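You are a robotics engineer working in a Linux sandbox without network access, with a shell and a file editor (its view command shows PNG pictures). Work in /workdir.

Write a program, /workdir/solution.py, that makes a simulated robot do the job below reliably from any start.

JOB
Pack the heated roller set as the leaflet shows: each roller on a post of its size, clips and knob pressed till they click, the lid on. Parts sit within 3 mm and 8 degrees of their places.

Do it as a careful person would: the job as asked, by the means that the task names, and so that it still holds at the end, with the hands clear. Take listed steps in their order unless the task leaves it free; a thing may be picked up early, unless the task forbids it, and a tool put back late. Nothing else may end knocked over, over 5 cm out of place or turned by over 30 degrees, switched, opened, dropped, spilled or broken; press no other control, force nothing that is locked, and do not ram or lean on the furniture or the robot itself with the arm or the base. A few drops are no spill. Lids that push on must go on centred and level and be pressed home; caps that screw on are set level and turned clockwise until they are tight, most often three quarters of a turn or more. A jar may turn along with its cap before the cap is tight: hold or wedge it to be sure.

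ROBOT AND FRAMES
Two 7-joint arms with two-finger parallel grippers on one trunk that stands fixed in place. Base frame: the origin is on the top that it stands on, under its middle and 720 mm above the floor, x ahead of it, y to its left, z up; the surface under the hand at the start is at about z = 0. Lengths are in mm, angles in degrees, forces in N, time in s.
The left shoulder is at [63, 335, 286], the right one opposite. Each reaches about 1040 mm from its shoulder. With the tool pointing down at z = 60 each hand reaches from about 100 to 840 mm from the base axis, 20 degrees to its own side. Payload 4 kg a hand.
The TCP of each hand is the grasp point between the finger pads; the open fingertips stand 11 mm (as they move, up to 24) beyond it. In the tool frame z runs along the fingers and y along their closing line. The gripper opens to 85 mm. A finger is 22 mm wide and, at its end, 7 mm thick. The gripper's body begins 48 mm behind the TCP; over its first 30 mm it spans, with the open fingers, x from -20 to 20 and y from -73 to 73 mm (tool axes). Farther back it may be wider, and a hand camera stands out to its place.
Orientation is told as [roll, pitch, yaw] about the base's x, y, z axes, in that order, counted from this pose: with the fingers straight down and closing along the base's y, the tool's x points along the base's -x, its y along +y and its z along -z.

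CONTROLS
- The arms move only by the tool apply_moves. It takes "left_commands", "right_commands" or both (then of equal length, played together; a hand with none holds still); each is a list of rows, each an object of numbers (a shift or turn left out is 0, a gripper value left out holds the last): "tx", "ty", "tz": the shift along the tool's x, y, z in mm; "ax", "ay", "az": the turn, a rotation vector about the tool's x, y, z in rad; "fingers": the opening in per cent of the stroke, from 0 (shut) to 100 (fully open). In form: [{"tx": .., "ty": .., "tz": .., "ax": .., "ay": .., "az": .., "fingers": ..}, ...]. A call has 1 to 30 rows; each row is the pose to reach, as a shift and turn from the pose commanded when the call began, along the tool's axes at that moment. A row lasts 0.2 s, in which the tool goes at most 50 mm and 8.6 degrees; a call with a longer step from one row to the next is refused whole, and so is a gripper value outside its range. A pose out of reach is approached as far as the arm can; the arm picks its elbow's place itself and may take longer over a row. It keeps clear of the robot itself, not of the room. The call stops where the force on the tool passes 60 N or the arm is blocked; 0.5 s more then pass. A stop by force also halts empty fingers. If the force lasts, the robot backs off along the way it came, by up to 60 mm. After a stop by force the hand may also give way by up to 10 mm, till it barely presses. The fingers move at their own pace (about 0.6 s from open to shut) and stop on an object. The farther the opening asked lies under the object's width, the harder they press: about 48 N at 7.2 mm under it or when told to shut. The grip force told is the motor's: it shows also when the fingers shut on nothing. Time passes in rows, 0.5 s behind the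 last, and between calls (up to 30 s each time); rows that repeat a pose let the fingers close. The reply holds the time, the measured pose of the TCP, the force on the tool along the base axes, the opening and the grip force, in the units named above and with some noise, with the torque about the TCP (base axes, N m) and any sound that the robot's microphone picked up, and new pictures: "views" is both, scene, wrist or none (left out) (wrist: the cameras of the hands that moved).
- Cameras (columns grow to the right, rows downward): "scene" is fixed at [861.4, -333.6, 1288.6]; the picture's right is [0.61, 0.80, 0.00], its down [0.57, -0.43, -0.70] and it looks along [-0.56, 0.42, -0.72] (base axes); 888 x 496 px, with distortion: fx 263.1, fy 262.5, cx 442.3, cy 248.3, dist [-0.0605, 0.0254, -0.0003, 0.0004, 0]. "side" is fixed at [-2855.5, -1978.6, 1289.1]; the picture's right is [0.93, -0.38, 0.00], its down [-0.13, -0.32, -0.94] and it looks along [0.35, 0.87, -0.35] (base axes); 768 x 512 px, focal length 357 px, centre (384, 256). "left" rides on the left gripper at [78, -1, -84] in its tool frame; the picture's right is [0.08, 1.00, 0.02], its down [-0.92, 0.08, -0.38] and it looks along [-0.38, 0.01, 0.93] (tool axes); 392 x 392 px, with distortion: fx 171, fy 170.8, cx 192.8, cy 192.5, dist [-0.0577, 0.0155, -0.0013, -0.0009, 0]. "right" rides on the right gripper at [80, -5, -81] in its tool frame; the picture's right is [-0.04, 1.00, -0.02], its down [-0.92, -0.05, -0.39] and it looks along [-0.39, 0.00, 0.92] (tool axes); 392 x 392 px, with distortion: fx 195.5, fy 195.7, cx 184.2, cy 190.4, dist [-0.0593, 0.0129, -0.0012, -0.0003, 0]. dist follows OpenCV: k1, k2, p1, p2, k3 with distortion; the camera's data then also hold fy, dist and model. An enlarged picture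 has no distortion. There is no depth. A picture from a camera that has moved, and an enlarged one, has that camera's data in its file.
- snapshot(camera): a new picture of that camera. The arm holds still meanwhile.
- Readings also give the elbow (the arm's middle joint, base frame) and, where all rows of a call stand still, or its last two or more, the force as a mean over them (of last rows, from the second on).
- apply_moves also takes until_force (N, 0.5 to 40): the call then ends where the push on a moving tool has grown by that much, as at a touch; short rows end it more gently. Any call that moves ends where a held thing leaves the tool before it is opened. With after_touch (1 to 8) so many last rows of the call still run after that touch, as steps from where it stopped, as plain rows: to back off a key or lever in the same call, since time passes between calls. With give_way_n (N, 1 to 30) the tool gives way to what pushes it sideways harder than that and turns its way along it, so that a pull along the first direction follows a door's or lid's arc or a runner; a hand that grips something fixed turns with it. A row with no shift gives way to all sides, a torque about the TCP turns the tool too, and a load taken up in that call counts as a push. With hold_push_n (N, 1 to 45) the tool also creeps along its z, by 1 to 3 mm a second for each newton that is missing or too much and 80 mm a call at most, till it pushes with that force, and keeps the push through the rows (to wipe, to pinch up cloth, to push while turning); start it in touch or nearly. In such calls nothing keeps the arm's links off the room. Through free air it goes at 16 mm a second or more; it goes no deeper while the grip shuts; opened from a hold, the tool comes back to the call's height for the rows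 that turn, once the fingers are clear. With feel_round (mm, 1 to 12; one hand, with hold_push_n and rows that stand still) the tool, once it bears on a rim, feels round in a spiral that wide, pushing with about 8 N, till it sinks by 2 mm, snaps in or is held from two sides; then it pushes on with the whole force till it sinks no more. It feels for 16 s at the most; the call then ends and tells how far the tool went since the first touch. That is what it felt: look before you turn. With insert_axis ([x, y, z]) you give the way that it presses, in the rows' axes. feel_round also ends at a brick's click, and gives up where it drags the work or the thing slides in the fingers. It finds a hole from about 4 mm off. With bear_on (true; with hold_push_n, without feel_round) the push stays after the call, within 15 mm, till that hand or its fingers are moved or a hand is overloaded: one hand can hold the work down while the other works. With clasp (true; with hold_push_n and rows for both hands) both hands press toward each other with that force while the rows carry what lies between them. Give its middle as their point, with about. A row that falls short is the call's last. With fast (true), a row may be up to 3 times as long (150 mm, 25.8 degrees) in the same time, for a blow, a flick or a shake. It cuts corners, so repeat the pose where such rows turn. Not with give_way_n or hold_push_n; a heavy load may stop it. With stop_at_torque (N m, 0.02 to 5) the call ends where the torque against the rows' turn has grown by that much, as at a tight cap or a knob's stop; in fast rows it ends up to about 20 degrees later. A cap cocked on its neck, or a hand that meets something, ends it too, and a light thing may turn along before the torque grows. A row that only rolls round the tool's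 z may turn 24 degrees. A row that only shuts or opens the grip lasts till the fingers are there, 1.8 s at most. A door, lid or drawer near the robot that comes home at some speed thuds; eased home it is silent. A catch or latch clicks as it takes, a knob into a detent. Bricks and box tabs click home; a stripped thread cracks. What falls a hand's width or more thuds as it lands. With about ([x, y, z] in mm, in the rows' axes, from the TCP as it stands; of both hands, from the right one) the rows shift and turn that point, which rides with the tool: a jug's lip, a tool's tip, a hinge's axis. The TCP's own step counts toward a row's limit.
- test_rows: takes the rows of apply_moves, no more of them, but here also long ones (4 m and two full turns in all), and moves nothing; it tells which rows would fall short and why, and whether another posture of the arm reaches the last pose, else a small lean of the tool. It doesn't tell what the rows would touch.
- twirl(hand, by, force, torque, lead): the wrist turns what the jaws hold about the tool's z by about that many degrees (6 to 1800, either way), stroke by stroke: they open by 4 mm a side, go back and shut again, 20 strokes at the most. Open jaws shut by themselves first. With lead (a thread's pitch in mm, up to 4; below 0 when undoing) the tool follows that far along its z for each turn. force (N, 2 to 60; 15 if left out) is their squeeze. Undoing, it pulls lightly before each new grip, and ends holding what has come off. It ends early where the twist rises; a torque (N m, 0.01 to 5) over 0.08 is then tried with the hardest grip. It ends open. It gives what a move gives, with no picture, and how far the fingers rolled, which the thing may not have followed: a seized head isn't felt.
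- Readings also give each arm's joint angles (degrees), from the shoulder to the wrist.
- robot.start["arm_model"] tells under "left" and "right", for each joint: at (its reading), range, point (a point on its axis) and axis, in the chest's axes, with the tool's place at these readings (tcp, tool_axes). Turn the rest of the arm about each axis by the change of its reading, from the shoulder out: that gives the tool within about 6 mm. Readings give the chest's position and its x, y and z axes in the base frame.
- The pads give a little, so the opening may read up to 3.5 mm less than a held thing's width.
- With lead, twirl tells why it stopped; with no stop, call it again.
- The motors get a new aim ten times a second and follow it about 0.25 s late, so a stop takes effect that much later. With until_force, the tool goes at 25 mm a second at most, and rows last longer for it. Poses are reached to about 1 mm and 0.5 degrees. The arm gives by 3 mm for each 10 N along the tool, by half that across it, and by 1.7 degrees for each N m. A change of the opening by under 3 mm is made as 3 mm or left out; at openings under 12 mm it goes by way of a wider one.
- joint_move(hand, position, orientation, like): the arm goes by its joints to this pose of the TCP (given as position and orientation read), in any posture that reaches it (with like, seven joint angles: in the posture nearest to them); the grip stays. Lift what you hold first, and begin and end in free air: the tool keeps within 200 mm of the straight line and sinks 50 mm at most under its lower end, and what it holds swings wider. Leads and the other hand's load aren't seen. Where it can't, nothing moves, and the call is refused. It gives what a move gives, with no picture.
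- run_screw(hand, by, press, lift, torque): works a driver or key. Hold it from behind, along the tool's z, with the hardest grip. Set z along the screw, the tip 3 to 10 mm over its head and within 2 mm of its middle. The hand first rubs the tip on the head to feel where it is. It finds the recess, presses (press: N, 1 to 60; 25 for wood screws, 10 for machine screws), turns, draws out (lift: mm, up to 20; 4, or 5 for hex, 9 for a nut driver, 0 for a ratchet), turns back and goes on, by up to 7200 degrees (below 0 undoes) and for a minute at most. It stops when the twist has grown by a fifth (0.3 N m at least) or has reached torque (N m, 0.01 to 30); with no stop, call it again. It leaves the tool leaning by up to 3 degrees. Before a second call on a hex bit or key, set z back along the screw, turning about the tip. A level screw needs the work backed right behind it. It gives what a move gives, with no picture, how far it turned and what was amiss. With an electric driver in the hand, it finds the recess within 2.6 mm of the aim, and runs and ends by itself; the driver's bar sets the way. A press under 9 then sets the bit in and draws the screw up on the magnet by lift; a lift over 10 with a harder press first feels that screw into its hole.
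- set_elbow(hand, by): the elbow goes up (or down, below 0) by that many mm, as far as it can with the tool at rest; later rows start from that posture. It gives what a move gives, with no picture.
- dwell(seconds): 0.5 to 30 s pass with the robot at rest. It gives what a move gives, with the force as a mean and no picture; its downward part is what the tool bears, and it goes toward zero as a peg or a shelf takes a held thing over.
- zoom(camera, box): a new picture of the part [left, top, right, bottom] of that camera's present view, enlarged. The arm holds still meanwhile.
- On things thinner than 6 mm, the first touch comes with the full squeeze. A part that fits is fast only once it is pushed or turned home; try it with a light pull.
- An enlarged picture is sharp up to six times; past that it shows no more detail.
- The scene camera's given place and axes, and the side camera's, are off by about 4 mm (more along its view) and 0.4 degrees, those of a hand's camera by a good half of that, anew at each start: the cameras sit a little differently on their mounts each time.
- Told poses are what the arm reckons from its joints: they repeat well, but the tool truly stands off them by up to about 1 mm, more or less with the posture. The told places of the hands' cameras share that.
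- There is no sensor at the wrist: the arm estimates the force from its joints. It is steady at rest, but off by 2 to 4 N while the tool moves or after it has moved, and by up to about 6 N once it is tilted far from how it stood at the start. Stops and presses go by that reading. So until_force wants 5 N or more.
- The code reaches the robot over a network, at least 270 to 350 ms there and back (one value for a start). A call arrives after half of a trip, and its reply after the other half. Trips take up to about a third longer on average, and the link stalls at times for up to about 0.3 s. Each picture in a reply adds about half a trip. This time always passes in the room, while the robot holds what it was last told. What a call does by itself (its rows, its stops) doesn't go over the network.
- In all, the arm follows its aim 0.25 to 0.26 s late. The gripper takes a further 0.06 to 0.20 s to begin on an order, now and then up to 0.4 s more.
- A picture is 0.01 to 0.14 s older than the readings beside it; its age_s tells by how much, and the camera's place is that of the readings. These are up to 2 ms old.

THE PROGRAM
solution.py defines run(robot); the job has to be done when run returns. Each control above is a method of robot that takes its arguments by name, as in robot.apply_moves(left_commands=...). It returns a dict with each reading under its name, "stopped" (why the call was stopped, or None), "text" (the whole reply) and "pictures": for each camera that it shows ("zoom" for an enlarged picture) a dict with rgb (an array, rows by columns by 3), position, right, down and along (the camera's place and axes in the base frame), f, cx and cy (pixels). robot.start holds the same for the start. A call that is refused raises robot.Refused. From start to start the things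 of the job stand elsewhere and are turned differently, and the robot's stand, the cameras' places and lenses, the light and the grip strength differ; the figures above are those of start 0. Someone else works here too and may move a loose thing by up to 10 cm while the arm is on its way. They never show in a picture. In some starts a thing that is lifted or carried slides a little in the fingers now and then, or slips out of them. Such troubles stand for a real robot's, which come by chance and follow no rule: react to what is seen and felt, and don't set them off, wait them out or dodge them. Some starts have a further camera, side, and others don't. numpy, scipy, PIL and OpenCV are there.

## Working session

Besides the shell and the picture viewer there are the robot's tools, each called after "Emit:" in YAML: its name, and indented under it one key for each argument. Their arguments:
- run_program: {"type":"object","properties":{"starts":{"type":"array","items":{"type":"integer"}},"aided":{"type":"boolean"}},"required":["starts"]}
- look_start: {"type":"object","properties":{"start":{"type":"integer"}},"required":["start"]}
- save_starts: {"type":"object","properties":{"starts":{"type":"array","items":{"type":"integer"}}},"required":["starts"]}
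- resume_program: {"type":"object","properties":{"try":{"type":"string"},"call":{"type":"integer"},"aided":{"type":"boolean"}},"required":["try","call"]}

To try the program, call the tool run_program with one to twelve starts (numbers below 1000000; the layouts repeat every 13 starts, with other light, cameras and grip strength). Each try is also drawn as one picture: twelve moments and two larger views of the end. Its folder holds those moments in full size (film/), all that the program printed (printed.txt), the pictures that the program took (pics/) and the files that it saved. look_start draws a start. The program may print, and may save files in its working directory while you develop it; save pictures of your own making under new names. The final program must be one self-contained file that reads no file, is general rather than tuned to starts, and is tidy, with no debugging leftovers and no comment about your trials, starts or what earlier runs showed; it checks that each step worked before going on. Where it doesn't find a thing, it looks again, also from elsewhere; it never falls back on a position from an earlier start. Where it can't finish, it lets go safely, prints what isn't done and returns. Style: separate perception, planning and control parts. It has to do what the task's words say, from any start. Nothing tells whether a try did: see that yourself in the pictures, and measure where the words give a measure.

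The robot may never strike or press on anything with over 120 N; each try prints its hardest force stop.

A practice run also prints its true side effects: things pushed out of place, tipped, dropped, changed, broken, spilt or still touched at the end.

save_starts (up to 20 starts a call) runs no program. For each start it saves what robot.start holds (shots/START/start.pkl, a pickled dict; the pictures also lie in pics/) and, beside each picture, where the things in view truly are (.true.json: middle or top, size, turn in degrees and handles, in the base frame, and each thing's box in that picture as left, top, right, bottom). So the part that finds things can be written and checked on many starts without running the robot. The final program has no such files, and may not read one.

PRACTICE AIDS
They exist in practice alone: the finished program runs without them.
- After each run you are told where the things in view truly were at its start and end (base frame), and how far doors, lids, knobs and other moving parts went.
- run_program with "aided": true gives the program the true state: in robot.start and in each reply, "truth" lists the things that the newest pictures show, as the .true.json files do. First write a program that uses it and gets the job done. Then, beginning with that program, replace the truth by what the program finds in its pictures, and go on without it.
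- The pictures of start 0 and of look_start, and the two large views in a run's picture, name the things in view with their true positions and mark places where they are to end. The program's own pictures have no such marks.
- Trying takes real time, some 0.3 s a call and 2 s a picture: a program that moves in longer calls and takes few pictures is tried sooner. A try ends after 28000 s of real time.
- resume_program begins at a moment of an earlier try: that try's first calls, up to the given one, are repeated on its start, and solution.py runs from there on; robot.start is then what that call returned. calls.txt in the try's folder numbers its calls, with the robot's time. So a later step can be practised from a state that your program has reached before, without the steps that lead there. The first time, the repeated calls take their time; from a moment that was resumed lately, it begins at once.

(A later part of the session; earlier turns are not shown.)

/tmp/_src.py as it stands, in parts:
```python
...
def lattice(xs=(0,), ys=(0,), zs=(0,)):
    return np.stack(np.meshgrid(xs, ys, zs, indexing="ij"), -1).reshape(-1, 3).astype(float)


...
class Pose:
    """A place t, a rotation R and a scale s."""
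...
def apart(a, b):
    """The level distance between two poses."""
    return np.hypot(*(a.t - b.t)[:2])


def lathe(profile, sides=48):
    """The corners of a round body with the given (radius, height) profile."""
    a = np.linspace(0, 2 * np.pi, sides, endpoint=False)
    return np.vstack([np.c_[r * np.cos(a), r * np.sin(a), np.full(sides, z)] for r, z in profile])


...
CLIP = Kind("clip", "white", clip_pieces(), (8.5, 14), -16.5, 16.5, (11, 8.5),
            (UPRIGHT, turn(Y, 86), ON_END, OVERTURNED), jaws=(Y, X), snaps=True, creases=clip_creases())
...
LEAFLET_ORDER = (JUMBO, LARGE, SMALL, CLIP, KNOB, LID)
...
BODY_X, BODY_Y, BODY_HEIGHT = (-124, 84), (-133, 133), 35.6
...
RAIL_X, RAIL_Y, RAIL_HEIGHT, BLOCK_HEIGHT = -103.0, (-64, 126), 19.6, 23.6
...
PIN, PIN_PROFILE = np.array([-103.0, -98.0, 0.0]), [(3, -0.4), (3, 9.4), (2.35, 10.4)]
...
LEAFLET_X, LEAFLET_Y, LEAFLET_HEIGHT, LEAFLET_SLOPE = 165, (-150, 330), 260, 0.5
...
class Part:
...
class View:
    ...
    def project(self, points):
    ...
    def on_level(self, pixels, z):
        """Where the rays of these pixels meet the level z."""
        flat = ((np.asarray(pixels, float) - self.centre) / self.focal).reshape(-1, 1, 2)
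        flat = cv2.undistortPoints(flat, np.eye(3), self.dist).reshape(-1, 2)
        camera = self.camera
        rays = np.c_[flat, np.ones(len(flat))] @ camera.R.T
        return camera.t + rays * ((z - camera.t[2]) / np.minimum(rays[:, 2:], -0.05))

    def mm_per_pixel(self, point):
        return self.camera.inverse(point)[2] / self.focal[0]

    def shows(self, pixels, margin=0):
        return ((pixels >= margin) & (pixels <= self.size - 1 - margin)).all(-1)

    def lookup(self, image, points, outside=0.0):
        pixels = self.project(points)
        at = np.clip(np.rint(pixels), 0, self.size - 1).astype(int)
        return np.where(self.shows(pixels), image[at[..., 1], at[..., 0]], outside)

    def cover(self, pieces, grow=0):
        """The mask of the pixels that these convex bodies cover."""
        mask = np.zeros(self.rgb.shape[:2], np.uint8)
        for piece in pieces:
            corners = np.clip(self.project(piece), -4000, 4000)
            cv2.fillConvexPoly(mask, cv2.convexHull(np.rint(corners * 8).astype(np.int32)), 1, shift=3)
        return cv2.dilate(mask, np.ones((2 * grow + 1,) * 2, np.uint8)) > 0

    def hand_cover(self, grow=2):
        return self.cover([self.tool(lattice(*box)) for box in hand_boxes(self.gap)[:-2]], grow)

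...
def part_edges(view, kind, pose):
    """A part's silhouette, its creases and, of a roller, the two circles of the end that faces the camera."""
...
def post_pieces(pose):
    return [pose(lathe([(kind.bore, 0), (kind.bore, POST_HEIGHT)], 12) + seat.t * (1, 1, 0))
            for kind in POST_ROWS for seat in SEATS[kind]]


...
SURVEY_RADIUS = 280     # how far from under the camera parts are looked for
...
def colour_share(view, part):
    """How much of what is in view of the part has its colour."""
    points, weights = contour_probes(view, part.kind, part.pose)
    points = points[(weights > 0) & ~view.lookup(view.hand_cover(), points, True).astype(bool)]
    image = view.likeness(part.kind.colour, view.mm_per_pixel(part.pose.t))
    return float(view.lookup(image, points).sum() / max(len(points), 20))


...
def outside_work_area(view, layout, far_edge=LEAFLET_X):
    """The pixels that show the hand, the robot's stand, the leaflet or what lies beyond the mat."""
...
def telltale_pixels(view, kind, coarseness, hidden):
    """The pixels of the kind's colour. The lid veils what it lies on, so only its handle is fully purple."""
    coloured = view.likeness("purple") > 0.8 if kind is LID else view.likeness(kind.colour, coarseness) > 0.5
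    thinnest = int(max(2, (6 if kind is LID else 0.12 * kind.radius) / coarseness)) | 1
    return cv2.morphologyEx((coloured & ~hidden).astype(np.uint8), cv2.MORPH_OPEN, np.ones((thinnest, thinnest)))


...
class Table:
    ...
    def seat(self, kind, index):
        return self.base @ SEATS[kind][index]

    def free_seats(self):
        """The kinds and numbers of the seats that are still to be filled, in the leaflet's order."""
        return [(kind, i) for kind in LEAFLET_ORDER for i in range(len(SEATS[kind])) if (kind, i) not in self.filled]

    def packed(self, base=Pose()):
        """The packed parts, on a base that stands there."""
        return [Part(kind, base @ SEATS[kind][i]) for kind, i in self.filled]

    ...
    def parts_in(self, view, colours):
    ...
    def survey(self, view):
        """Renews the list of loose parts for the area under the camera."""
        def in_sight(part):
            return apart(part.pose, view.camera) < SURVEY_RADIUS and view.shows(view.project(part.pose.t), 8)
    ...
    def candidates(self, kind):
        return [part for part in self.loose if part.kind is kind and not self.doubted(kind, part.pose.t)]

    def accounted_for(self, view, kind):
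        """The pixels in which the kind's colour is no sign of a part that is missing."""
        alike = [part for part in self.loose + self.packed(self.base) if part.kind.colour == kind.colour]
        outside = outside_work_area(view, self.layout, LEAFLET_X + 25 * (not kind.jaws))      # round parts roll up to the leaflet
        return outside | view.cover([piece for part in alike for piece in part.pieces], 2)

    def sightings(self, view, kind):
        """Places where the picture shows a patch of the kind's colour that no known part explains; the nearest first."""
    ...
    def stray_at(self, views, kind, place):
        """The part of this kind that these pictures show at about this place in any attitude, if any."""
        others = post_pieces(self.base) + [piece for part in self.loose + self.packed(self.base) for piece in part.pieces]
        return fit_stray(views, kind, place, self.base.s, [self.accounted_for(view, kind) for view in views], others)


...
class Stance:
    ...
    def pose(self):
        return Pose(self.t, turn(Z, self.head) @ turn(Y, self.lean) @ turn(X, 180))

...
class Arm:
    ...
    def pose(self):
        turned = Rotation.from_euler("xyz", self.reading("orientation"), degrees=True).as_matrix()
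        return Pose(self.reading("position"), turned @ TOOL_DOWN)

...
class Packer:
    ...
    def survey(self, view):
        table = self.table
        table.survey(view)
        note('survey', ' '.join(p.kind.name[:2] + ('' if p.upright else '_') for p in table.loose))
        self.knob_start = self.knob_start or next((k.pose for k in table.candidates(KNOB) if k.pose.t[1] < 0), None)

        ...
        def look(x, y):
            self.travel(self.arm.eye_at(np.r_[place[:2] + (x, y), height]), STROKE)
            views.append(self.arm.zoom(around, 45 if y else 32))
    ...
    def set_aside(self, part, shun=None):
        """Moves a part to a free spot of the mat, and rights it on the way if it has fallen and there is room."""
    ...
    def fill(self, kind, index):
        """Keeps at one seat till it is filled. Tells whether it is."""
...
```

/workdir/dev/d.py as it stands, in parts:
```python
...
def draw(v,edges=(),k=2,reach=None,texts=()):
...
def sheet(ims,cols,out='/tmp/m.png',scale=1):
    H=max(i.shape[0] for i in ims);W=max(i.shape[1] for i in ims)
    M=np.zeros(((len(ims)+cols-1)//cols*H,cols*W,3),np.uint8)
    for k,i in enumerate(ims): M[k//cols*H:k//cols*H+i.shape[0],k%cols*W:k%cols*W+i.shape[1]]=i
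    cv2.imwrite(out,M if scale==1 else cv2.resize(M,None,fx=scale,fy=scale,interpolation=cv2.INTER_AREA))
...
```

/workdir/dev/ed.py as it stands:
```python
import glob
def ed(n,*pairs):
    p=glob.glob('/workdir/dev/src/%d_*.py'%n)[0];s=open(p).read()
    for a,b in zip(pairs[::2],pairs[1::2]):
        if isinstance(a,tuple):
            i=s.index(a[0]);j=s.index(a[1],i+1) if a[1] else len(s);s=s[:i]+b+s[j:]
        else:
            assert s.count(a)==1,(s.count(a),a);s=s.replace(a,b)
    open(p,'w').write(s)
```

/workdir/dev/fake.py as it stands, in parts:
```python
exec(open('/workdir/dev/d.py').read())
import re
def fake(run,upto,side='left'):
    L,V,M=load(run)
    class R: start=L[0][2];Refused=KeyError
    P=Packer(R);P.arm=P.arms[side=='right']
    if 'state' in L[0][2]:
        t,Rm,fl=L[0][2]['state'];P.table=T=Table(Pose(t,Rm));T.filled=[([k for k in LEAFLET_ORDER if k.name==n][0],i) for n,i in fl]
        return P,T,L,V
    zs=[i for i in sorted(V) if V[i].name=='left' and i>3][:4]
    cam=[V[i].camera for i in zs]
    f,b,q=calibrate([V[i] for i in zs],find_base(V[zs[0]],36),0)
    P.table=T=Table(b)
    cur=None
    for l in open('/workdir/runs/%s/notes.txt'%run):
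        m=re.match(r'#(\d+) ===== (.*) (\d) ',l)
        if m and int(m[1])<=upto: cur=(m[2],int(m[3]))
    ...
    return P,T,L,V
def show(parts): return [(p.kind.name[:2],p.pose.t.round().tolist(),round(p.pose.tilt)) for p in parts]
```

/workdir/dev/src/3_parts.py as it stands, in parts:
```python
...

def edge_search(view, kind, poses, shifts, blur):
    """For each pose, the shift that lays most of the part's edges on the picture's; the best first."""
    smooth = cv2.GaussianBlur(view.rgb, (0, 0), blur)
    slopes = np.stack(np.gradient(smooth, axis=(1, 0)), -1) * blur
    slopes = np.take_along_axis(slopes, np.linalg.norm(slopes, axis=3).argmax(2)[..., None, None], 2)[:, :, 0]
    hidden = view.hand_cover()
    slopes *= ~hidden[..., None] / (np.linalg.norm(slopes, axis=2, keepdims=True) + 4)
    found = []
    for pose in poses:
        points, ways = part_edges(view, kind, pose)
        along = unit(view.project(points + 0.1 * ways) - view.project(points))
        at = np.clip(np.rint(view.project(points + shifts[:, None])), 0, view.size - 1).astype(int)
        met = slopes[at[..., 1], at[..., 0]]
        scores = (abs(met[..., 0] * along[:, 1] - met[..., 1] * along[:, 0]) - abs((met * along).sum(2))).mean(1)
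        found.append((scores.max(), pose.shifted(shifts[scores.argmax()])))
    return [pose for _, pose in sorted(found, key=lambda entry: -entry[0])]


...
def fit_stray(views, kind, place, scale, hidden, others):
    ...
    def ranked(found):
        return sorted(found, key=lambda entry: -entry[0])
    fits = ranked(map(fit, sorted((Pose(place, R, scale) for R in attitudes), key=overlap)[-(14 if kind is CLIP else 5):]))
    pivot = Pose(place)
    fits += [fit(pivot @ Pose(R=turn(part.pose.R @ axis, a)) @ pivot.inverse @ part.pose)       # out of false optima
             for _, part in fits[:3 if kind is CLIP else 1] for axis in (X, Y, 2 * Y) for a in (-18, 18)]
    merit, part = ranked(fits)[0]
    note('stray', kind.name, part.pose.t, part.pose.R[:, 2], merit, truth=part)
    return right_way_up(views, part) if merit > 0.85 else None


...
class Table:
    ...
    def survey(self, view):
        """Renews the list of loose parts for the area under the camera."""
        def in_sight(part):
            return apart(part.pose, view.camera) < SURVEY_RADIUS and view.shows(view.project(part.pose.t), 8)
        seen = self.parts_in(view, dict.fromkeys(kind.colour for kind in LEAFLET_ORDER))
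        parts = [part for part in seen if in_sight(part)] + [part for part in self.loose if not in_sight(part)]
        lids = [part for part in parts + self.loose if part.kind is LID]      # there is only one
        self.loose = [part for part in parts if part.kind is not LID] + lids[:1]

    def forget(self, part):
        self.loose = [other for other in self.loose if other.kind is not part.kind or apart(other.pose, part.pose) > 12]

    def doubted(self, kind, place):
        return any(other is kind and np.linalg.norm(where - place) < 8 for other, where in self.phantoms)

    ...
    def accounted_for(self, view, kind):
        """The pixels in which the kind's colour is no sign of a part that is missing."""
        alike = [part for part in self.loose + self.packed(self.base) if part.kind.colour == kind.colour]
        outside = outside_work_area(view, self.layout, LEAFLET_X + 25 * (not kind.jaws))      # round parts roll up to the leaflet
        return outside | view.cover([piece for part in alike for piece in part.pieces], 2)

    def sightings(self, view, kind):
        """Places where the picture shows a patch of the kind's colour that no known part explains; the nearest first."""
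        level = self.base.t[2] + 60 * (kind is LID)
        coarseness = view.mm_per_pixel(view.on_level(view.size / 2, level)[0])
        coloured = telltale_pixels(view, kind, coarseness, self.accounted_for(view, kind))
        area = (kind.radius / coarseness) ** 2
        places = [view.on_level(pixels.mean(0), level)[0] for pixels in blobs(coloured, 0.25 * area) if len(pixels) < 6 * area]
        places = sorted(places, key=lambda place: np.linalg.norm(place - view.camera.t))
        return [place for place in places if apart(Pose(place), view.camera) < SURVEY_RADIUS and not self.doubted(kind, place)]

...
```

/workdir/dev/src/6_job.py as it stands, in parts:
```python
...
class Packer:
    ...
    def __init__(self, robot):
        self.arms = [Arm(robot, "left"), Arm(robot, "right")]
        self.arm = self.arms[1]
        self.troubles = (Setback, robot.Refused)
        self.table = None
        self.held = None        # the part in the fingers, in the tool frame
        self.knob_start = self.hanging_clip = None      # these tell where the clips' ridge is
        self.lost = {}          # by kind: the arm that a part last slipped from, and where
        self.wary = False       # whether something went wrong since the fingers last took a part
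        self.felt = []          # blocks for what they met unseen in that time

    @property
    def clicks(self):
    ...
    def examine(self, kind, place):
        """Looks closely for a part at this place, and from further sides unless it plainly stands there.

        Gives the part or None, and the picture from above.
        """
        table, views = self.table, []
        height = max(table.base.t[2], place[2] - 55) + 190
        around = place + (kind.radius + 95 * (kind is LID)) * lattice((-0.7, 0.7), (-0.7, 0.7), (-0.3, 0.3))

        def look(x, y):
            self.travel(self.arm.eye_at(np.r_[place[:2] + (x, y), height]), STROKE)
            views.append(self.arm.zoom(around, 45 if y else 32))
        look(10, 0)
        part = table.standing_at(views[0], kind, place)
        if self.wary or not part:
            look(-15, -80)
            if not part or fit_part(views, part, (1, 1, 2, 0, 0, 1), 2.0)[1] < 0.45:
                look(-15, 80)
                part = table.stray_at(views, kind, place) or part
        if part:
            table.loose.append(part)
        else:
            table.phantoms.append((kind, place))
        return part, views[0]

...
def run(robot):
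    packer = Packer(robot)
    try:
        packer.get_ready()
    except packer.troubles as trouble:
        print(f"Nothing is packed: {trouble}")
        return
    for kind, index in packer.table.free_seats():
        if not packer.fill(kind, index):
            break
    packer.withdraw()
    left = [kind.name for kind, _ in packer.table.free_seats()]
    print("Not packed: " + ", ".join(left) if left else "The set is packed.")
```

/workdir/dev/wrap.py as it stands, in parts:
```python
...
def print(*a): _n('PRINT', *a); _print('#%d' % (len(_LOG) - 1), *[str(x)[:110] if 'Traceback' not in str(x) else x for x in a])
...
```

View /tmp/m.png

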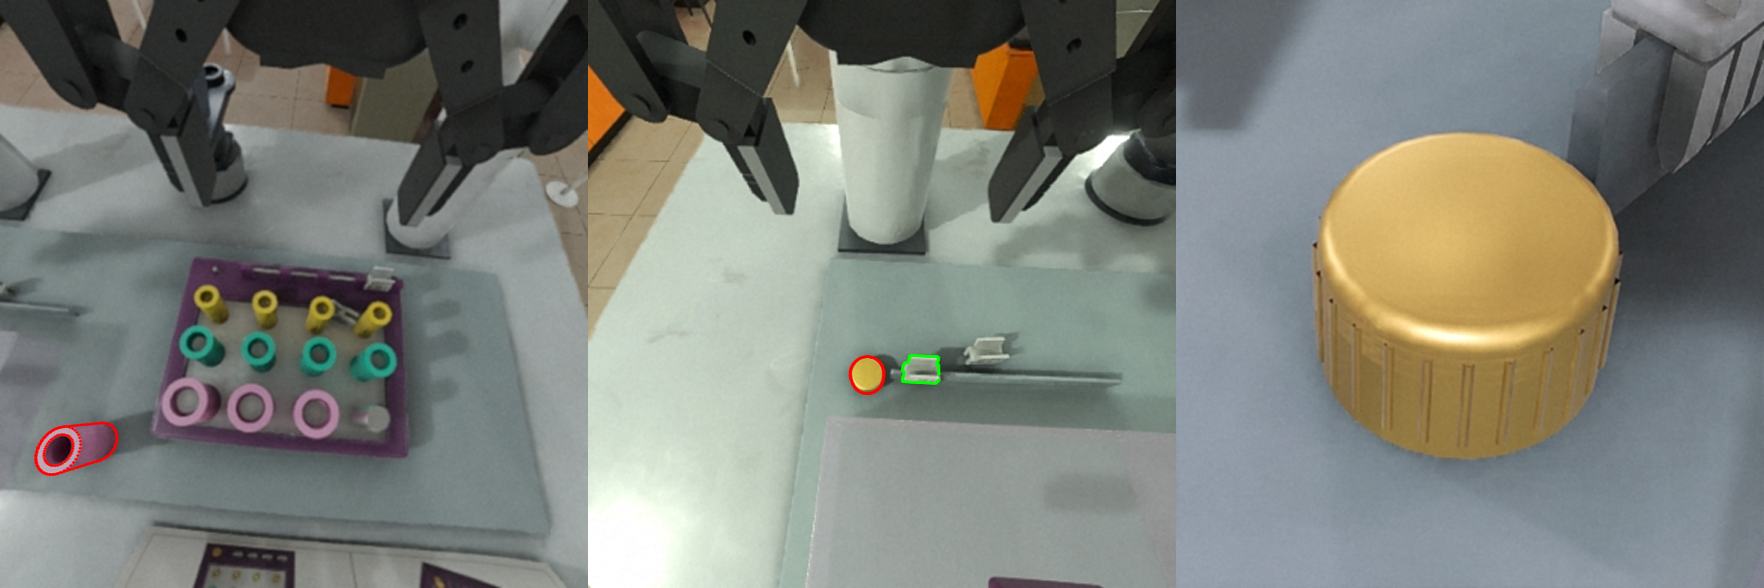

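```bash
cd /workdir/dev; python - <<'E'
from ed import ed
ed(3,"if merit > 0.85","if merit > 1.0",
('''        def in_sight(part):''',"        lids = [part"),
'''        def in_sight(part):
            return apart(part.pose, view.camera) < SURVEY_RADIUS and view.shows(view.project(part.pose.t), 8)

        def still_there(part):
            if not in_sight(part) or view.lookup(view.hand_cover(), part.pose.t):
                return True
            return colour_share(view, part) > 0.55
        parts = list(filter(in_sight, self.parts_in(view, dict.fromkeys(kind.colour for kind in LEAFLET_ORDER))))
        parts += [part for part in self.loose if still_there(part) and all(apart(part.pose, p.pose) > 20 for p in parts)]
''',
("        alike = [part for part in self.loose","    def sightings"),
'''        alike = [piece for part in self.loose + self.packed(self.base) if part.kind.colour == kind.colour
                 for piece in part.pieces] + shiny_pieces(self.base) * (kind is CLIP)
        far_edge = LEAFLET_X + 25 * (not kind.jaws)       # round parts roll up to the leaflet
        return outside_work_area(view, self.layout, far_edge) | view.cover(alike, 2)

''',
"    def doubted(self",'''    def unpack_beside(self, part):
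        """Counts the packed roller that is next to this part as loose again. Gives it, if there is one."""
        near = [seat for seat in self.filled if seat[0].bore and apart(self.seat(*seat), part.pose) < 50]
        if not near:
            return None
        kind, index = min(near, key=lambda seat: apart(self.seat(*seat), part.pose))
        self.filled.remove((kind, index))
        self.loose.append(Part(kind, self.seat(kind, index)))
        return self.loose[-1]

    def doubted(self''',
"def edge_search(","""def shiny_pieces(base):
    \"\"\"The bare metal that shows once the rollers are on: the posts' tops, the rail and the pin.\"\"\"
    tops = [post[post[:, 2] > post[:, 2].mean()] for post in post_pieces(base)]
    return tops + [base(lattice((RAIL_X - 1, RAIL_X + 1), RAIL_Y, (RAIL_HEIGHT,))), base(lathe(PIN_PROFILE) + PIN)]


def edge_search(""")
ed(6,"""                part = table.stray_at(views, kind, place) or part
""","""                part = table.stray_at(views, kind, place) or part
        if not part and apart(Pose(place), table.base) < BODY_Y[1]:       # the rows of rollers may have hidden it
            look(-50, 0)
            look(70, 0)
            part = table.stray_at(views, kind, place)
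""","45 if y else 32","45 if views else 32",
"""            self.felt = []
        self.set_aside(*(move or parts[:1]))
""","""            move = [(not self.felt and self.table.unpack_beside(parts[0])) or parts[0]]
            self.felt = []
        self.set_aside(*move)
""",
"""    for kind, index in packer.table.free_seats():
        if not packer.fill(kind, index):
            break
""","""    while packer.table.free_seats():
        if not packer.fill(*packer.table.free_seats()[0]):
            break
""")
E
cat > /tmp/t.py <<'E'
exec(open('/workdir/dev/fake.py').read())
P,T,L,V=fake('025_start6',12,'right');ims=[]
for i in (12,49,63,78,92,109):
    v=V[i];T.survey(v);s=T.sightings(v,CLIP);print(i,show(T.candidates(CLIP)),np.round(s).tolist())
    im=draw(v,[part_edges(v,p.kind,p.pose) for p in T.loose],k=1.5,texts=[str(i)])
    c=v.mm_per_pixel(v.on_level(v.size/2,40)[0]);m=telltale_pixels(v,CLIP,c,T.accounted_for(v,CLIP))
    cc,_=cv2.findContours(cv2.resize(m[::-1,::-1].astype(np.uint8),None,fx=1.5,fy=1.5),cv2.RETR_LIST,1);cv2.drawContours(im,cc,-1,(255,0,255),1);ims.append(im)
sheet(ims,3)
E
python /tmp/t.py
```

```text
12 [] [[240.0, 153.0, 43.0], [233.0, 197.0, 43.0], [244.0, 213.0, 43.0], [236.0, 96.0, 43.0], [235.0, 237.0, 43.0], [302.0, 148.0, 43.0], [307.0, 208.0, 43.0], [235.0, 55.0, 43.0], [269.0, 65.0, 43.0], [284.0, 247.0, 43.0], [310.0, 77.0, 43.0], [155.0, 281.0, 43.0], [193.0, 310.0, 43.0], [228.0, 314.0, 43.0], [274.0, 311.0, 43.0], [292.0, 19.0, 43.0], [311.0, 309.0, 43.0]]
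49 [] [[236.0, 153.0, 43.0], [239.0, 207.0, 43.0], [236.0, 96.0, 43.0], [235.0, 238.0, 43.0], [301.0, 148.0, 43.0], [306.0, 208.0, 43.0], [235.0, 56.0, 43.0], [284.0, 247.0, 43.0], [269.0, 65.0, 43.0], [310.0, 78.0, 43.0], [155.0, 281.0, 43.0], [193.0, 310.0, 43.0], [228.0, 314.0, 43.0], [274.0, 311.0, 43.0], [292.0, 20.0, 43.0]]
63 [('cl', [254.0, -298.0, 24.0], 0)] [[302.0, -137.0, 43.0], [350.0, -25.0, 43.0], [317.0, 52.0, 43.0], [276.0, 51.0, 43.0]]
78 [('cl', [254.0, -298.0, 24.0], 0)] [[293.0, 340.0, 43.0], [247.0, 339.0, 43.0], [296.0, 232.0, 43.0], [363.0, 169.0, 43.0], [172.0, 300.0, 43.0], [263.0, 162.0, 43.0], [448.0, 113.0, 43.0], [313.0, 103.0, 43.0], [262.0, 98.0, 43.0], [397.0, 595.0, 43.0], [412.0, 76.0, 43.0]]
92 [] [[309.0, -155.0, 43.0], [315.0, 15.0, 43.0], [271.0, 48.0, 43.0], [314.0, 53.0, 43.0], [251.0, -297.0, 43.0], [264.0, -299.0, 43.0], [309.0, -288.0, 43.0]]
109 [] [[239.0, 152.0, 43.0], [232.0, 197.0, 43.0], [243.0, 213.0, 43.0], [235.0, 237.0, 43.0], [235.0, 74.0, 43.0], [303.0, 148.0, 43.0], [307.0, 208.0, 43.0], [284.0, 247.0, 43.0], [270.0, 65.0, 43.0], [310.0, 77.0, 43.0], [155.0, 282.0, 43.0], [192.0, 310.0, 43.0], [228.0, 314.0, 43.0], [274.0, 311.0, 43.0], [291.0, 20.0, 43.0], [311.0, 309.0, 43.0]]
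```

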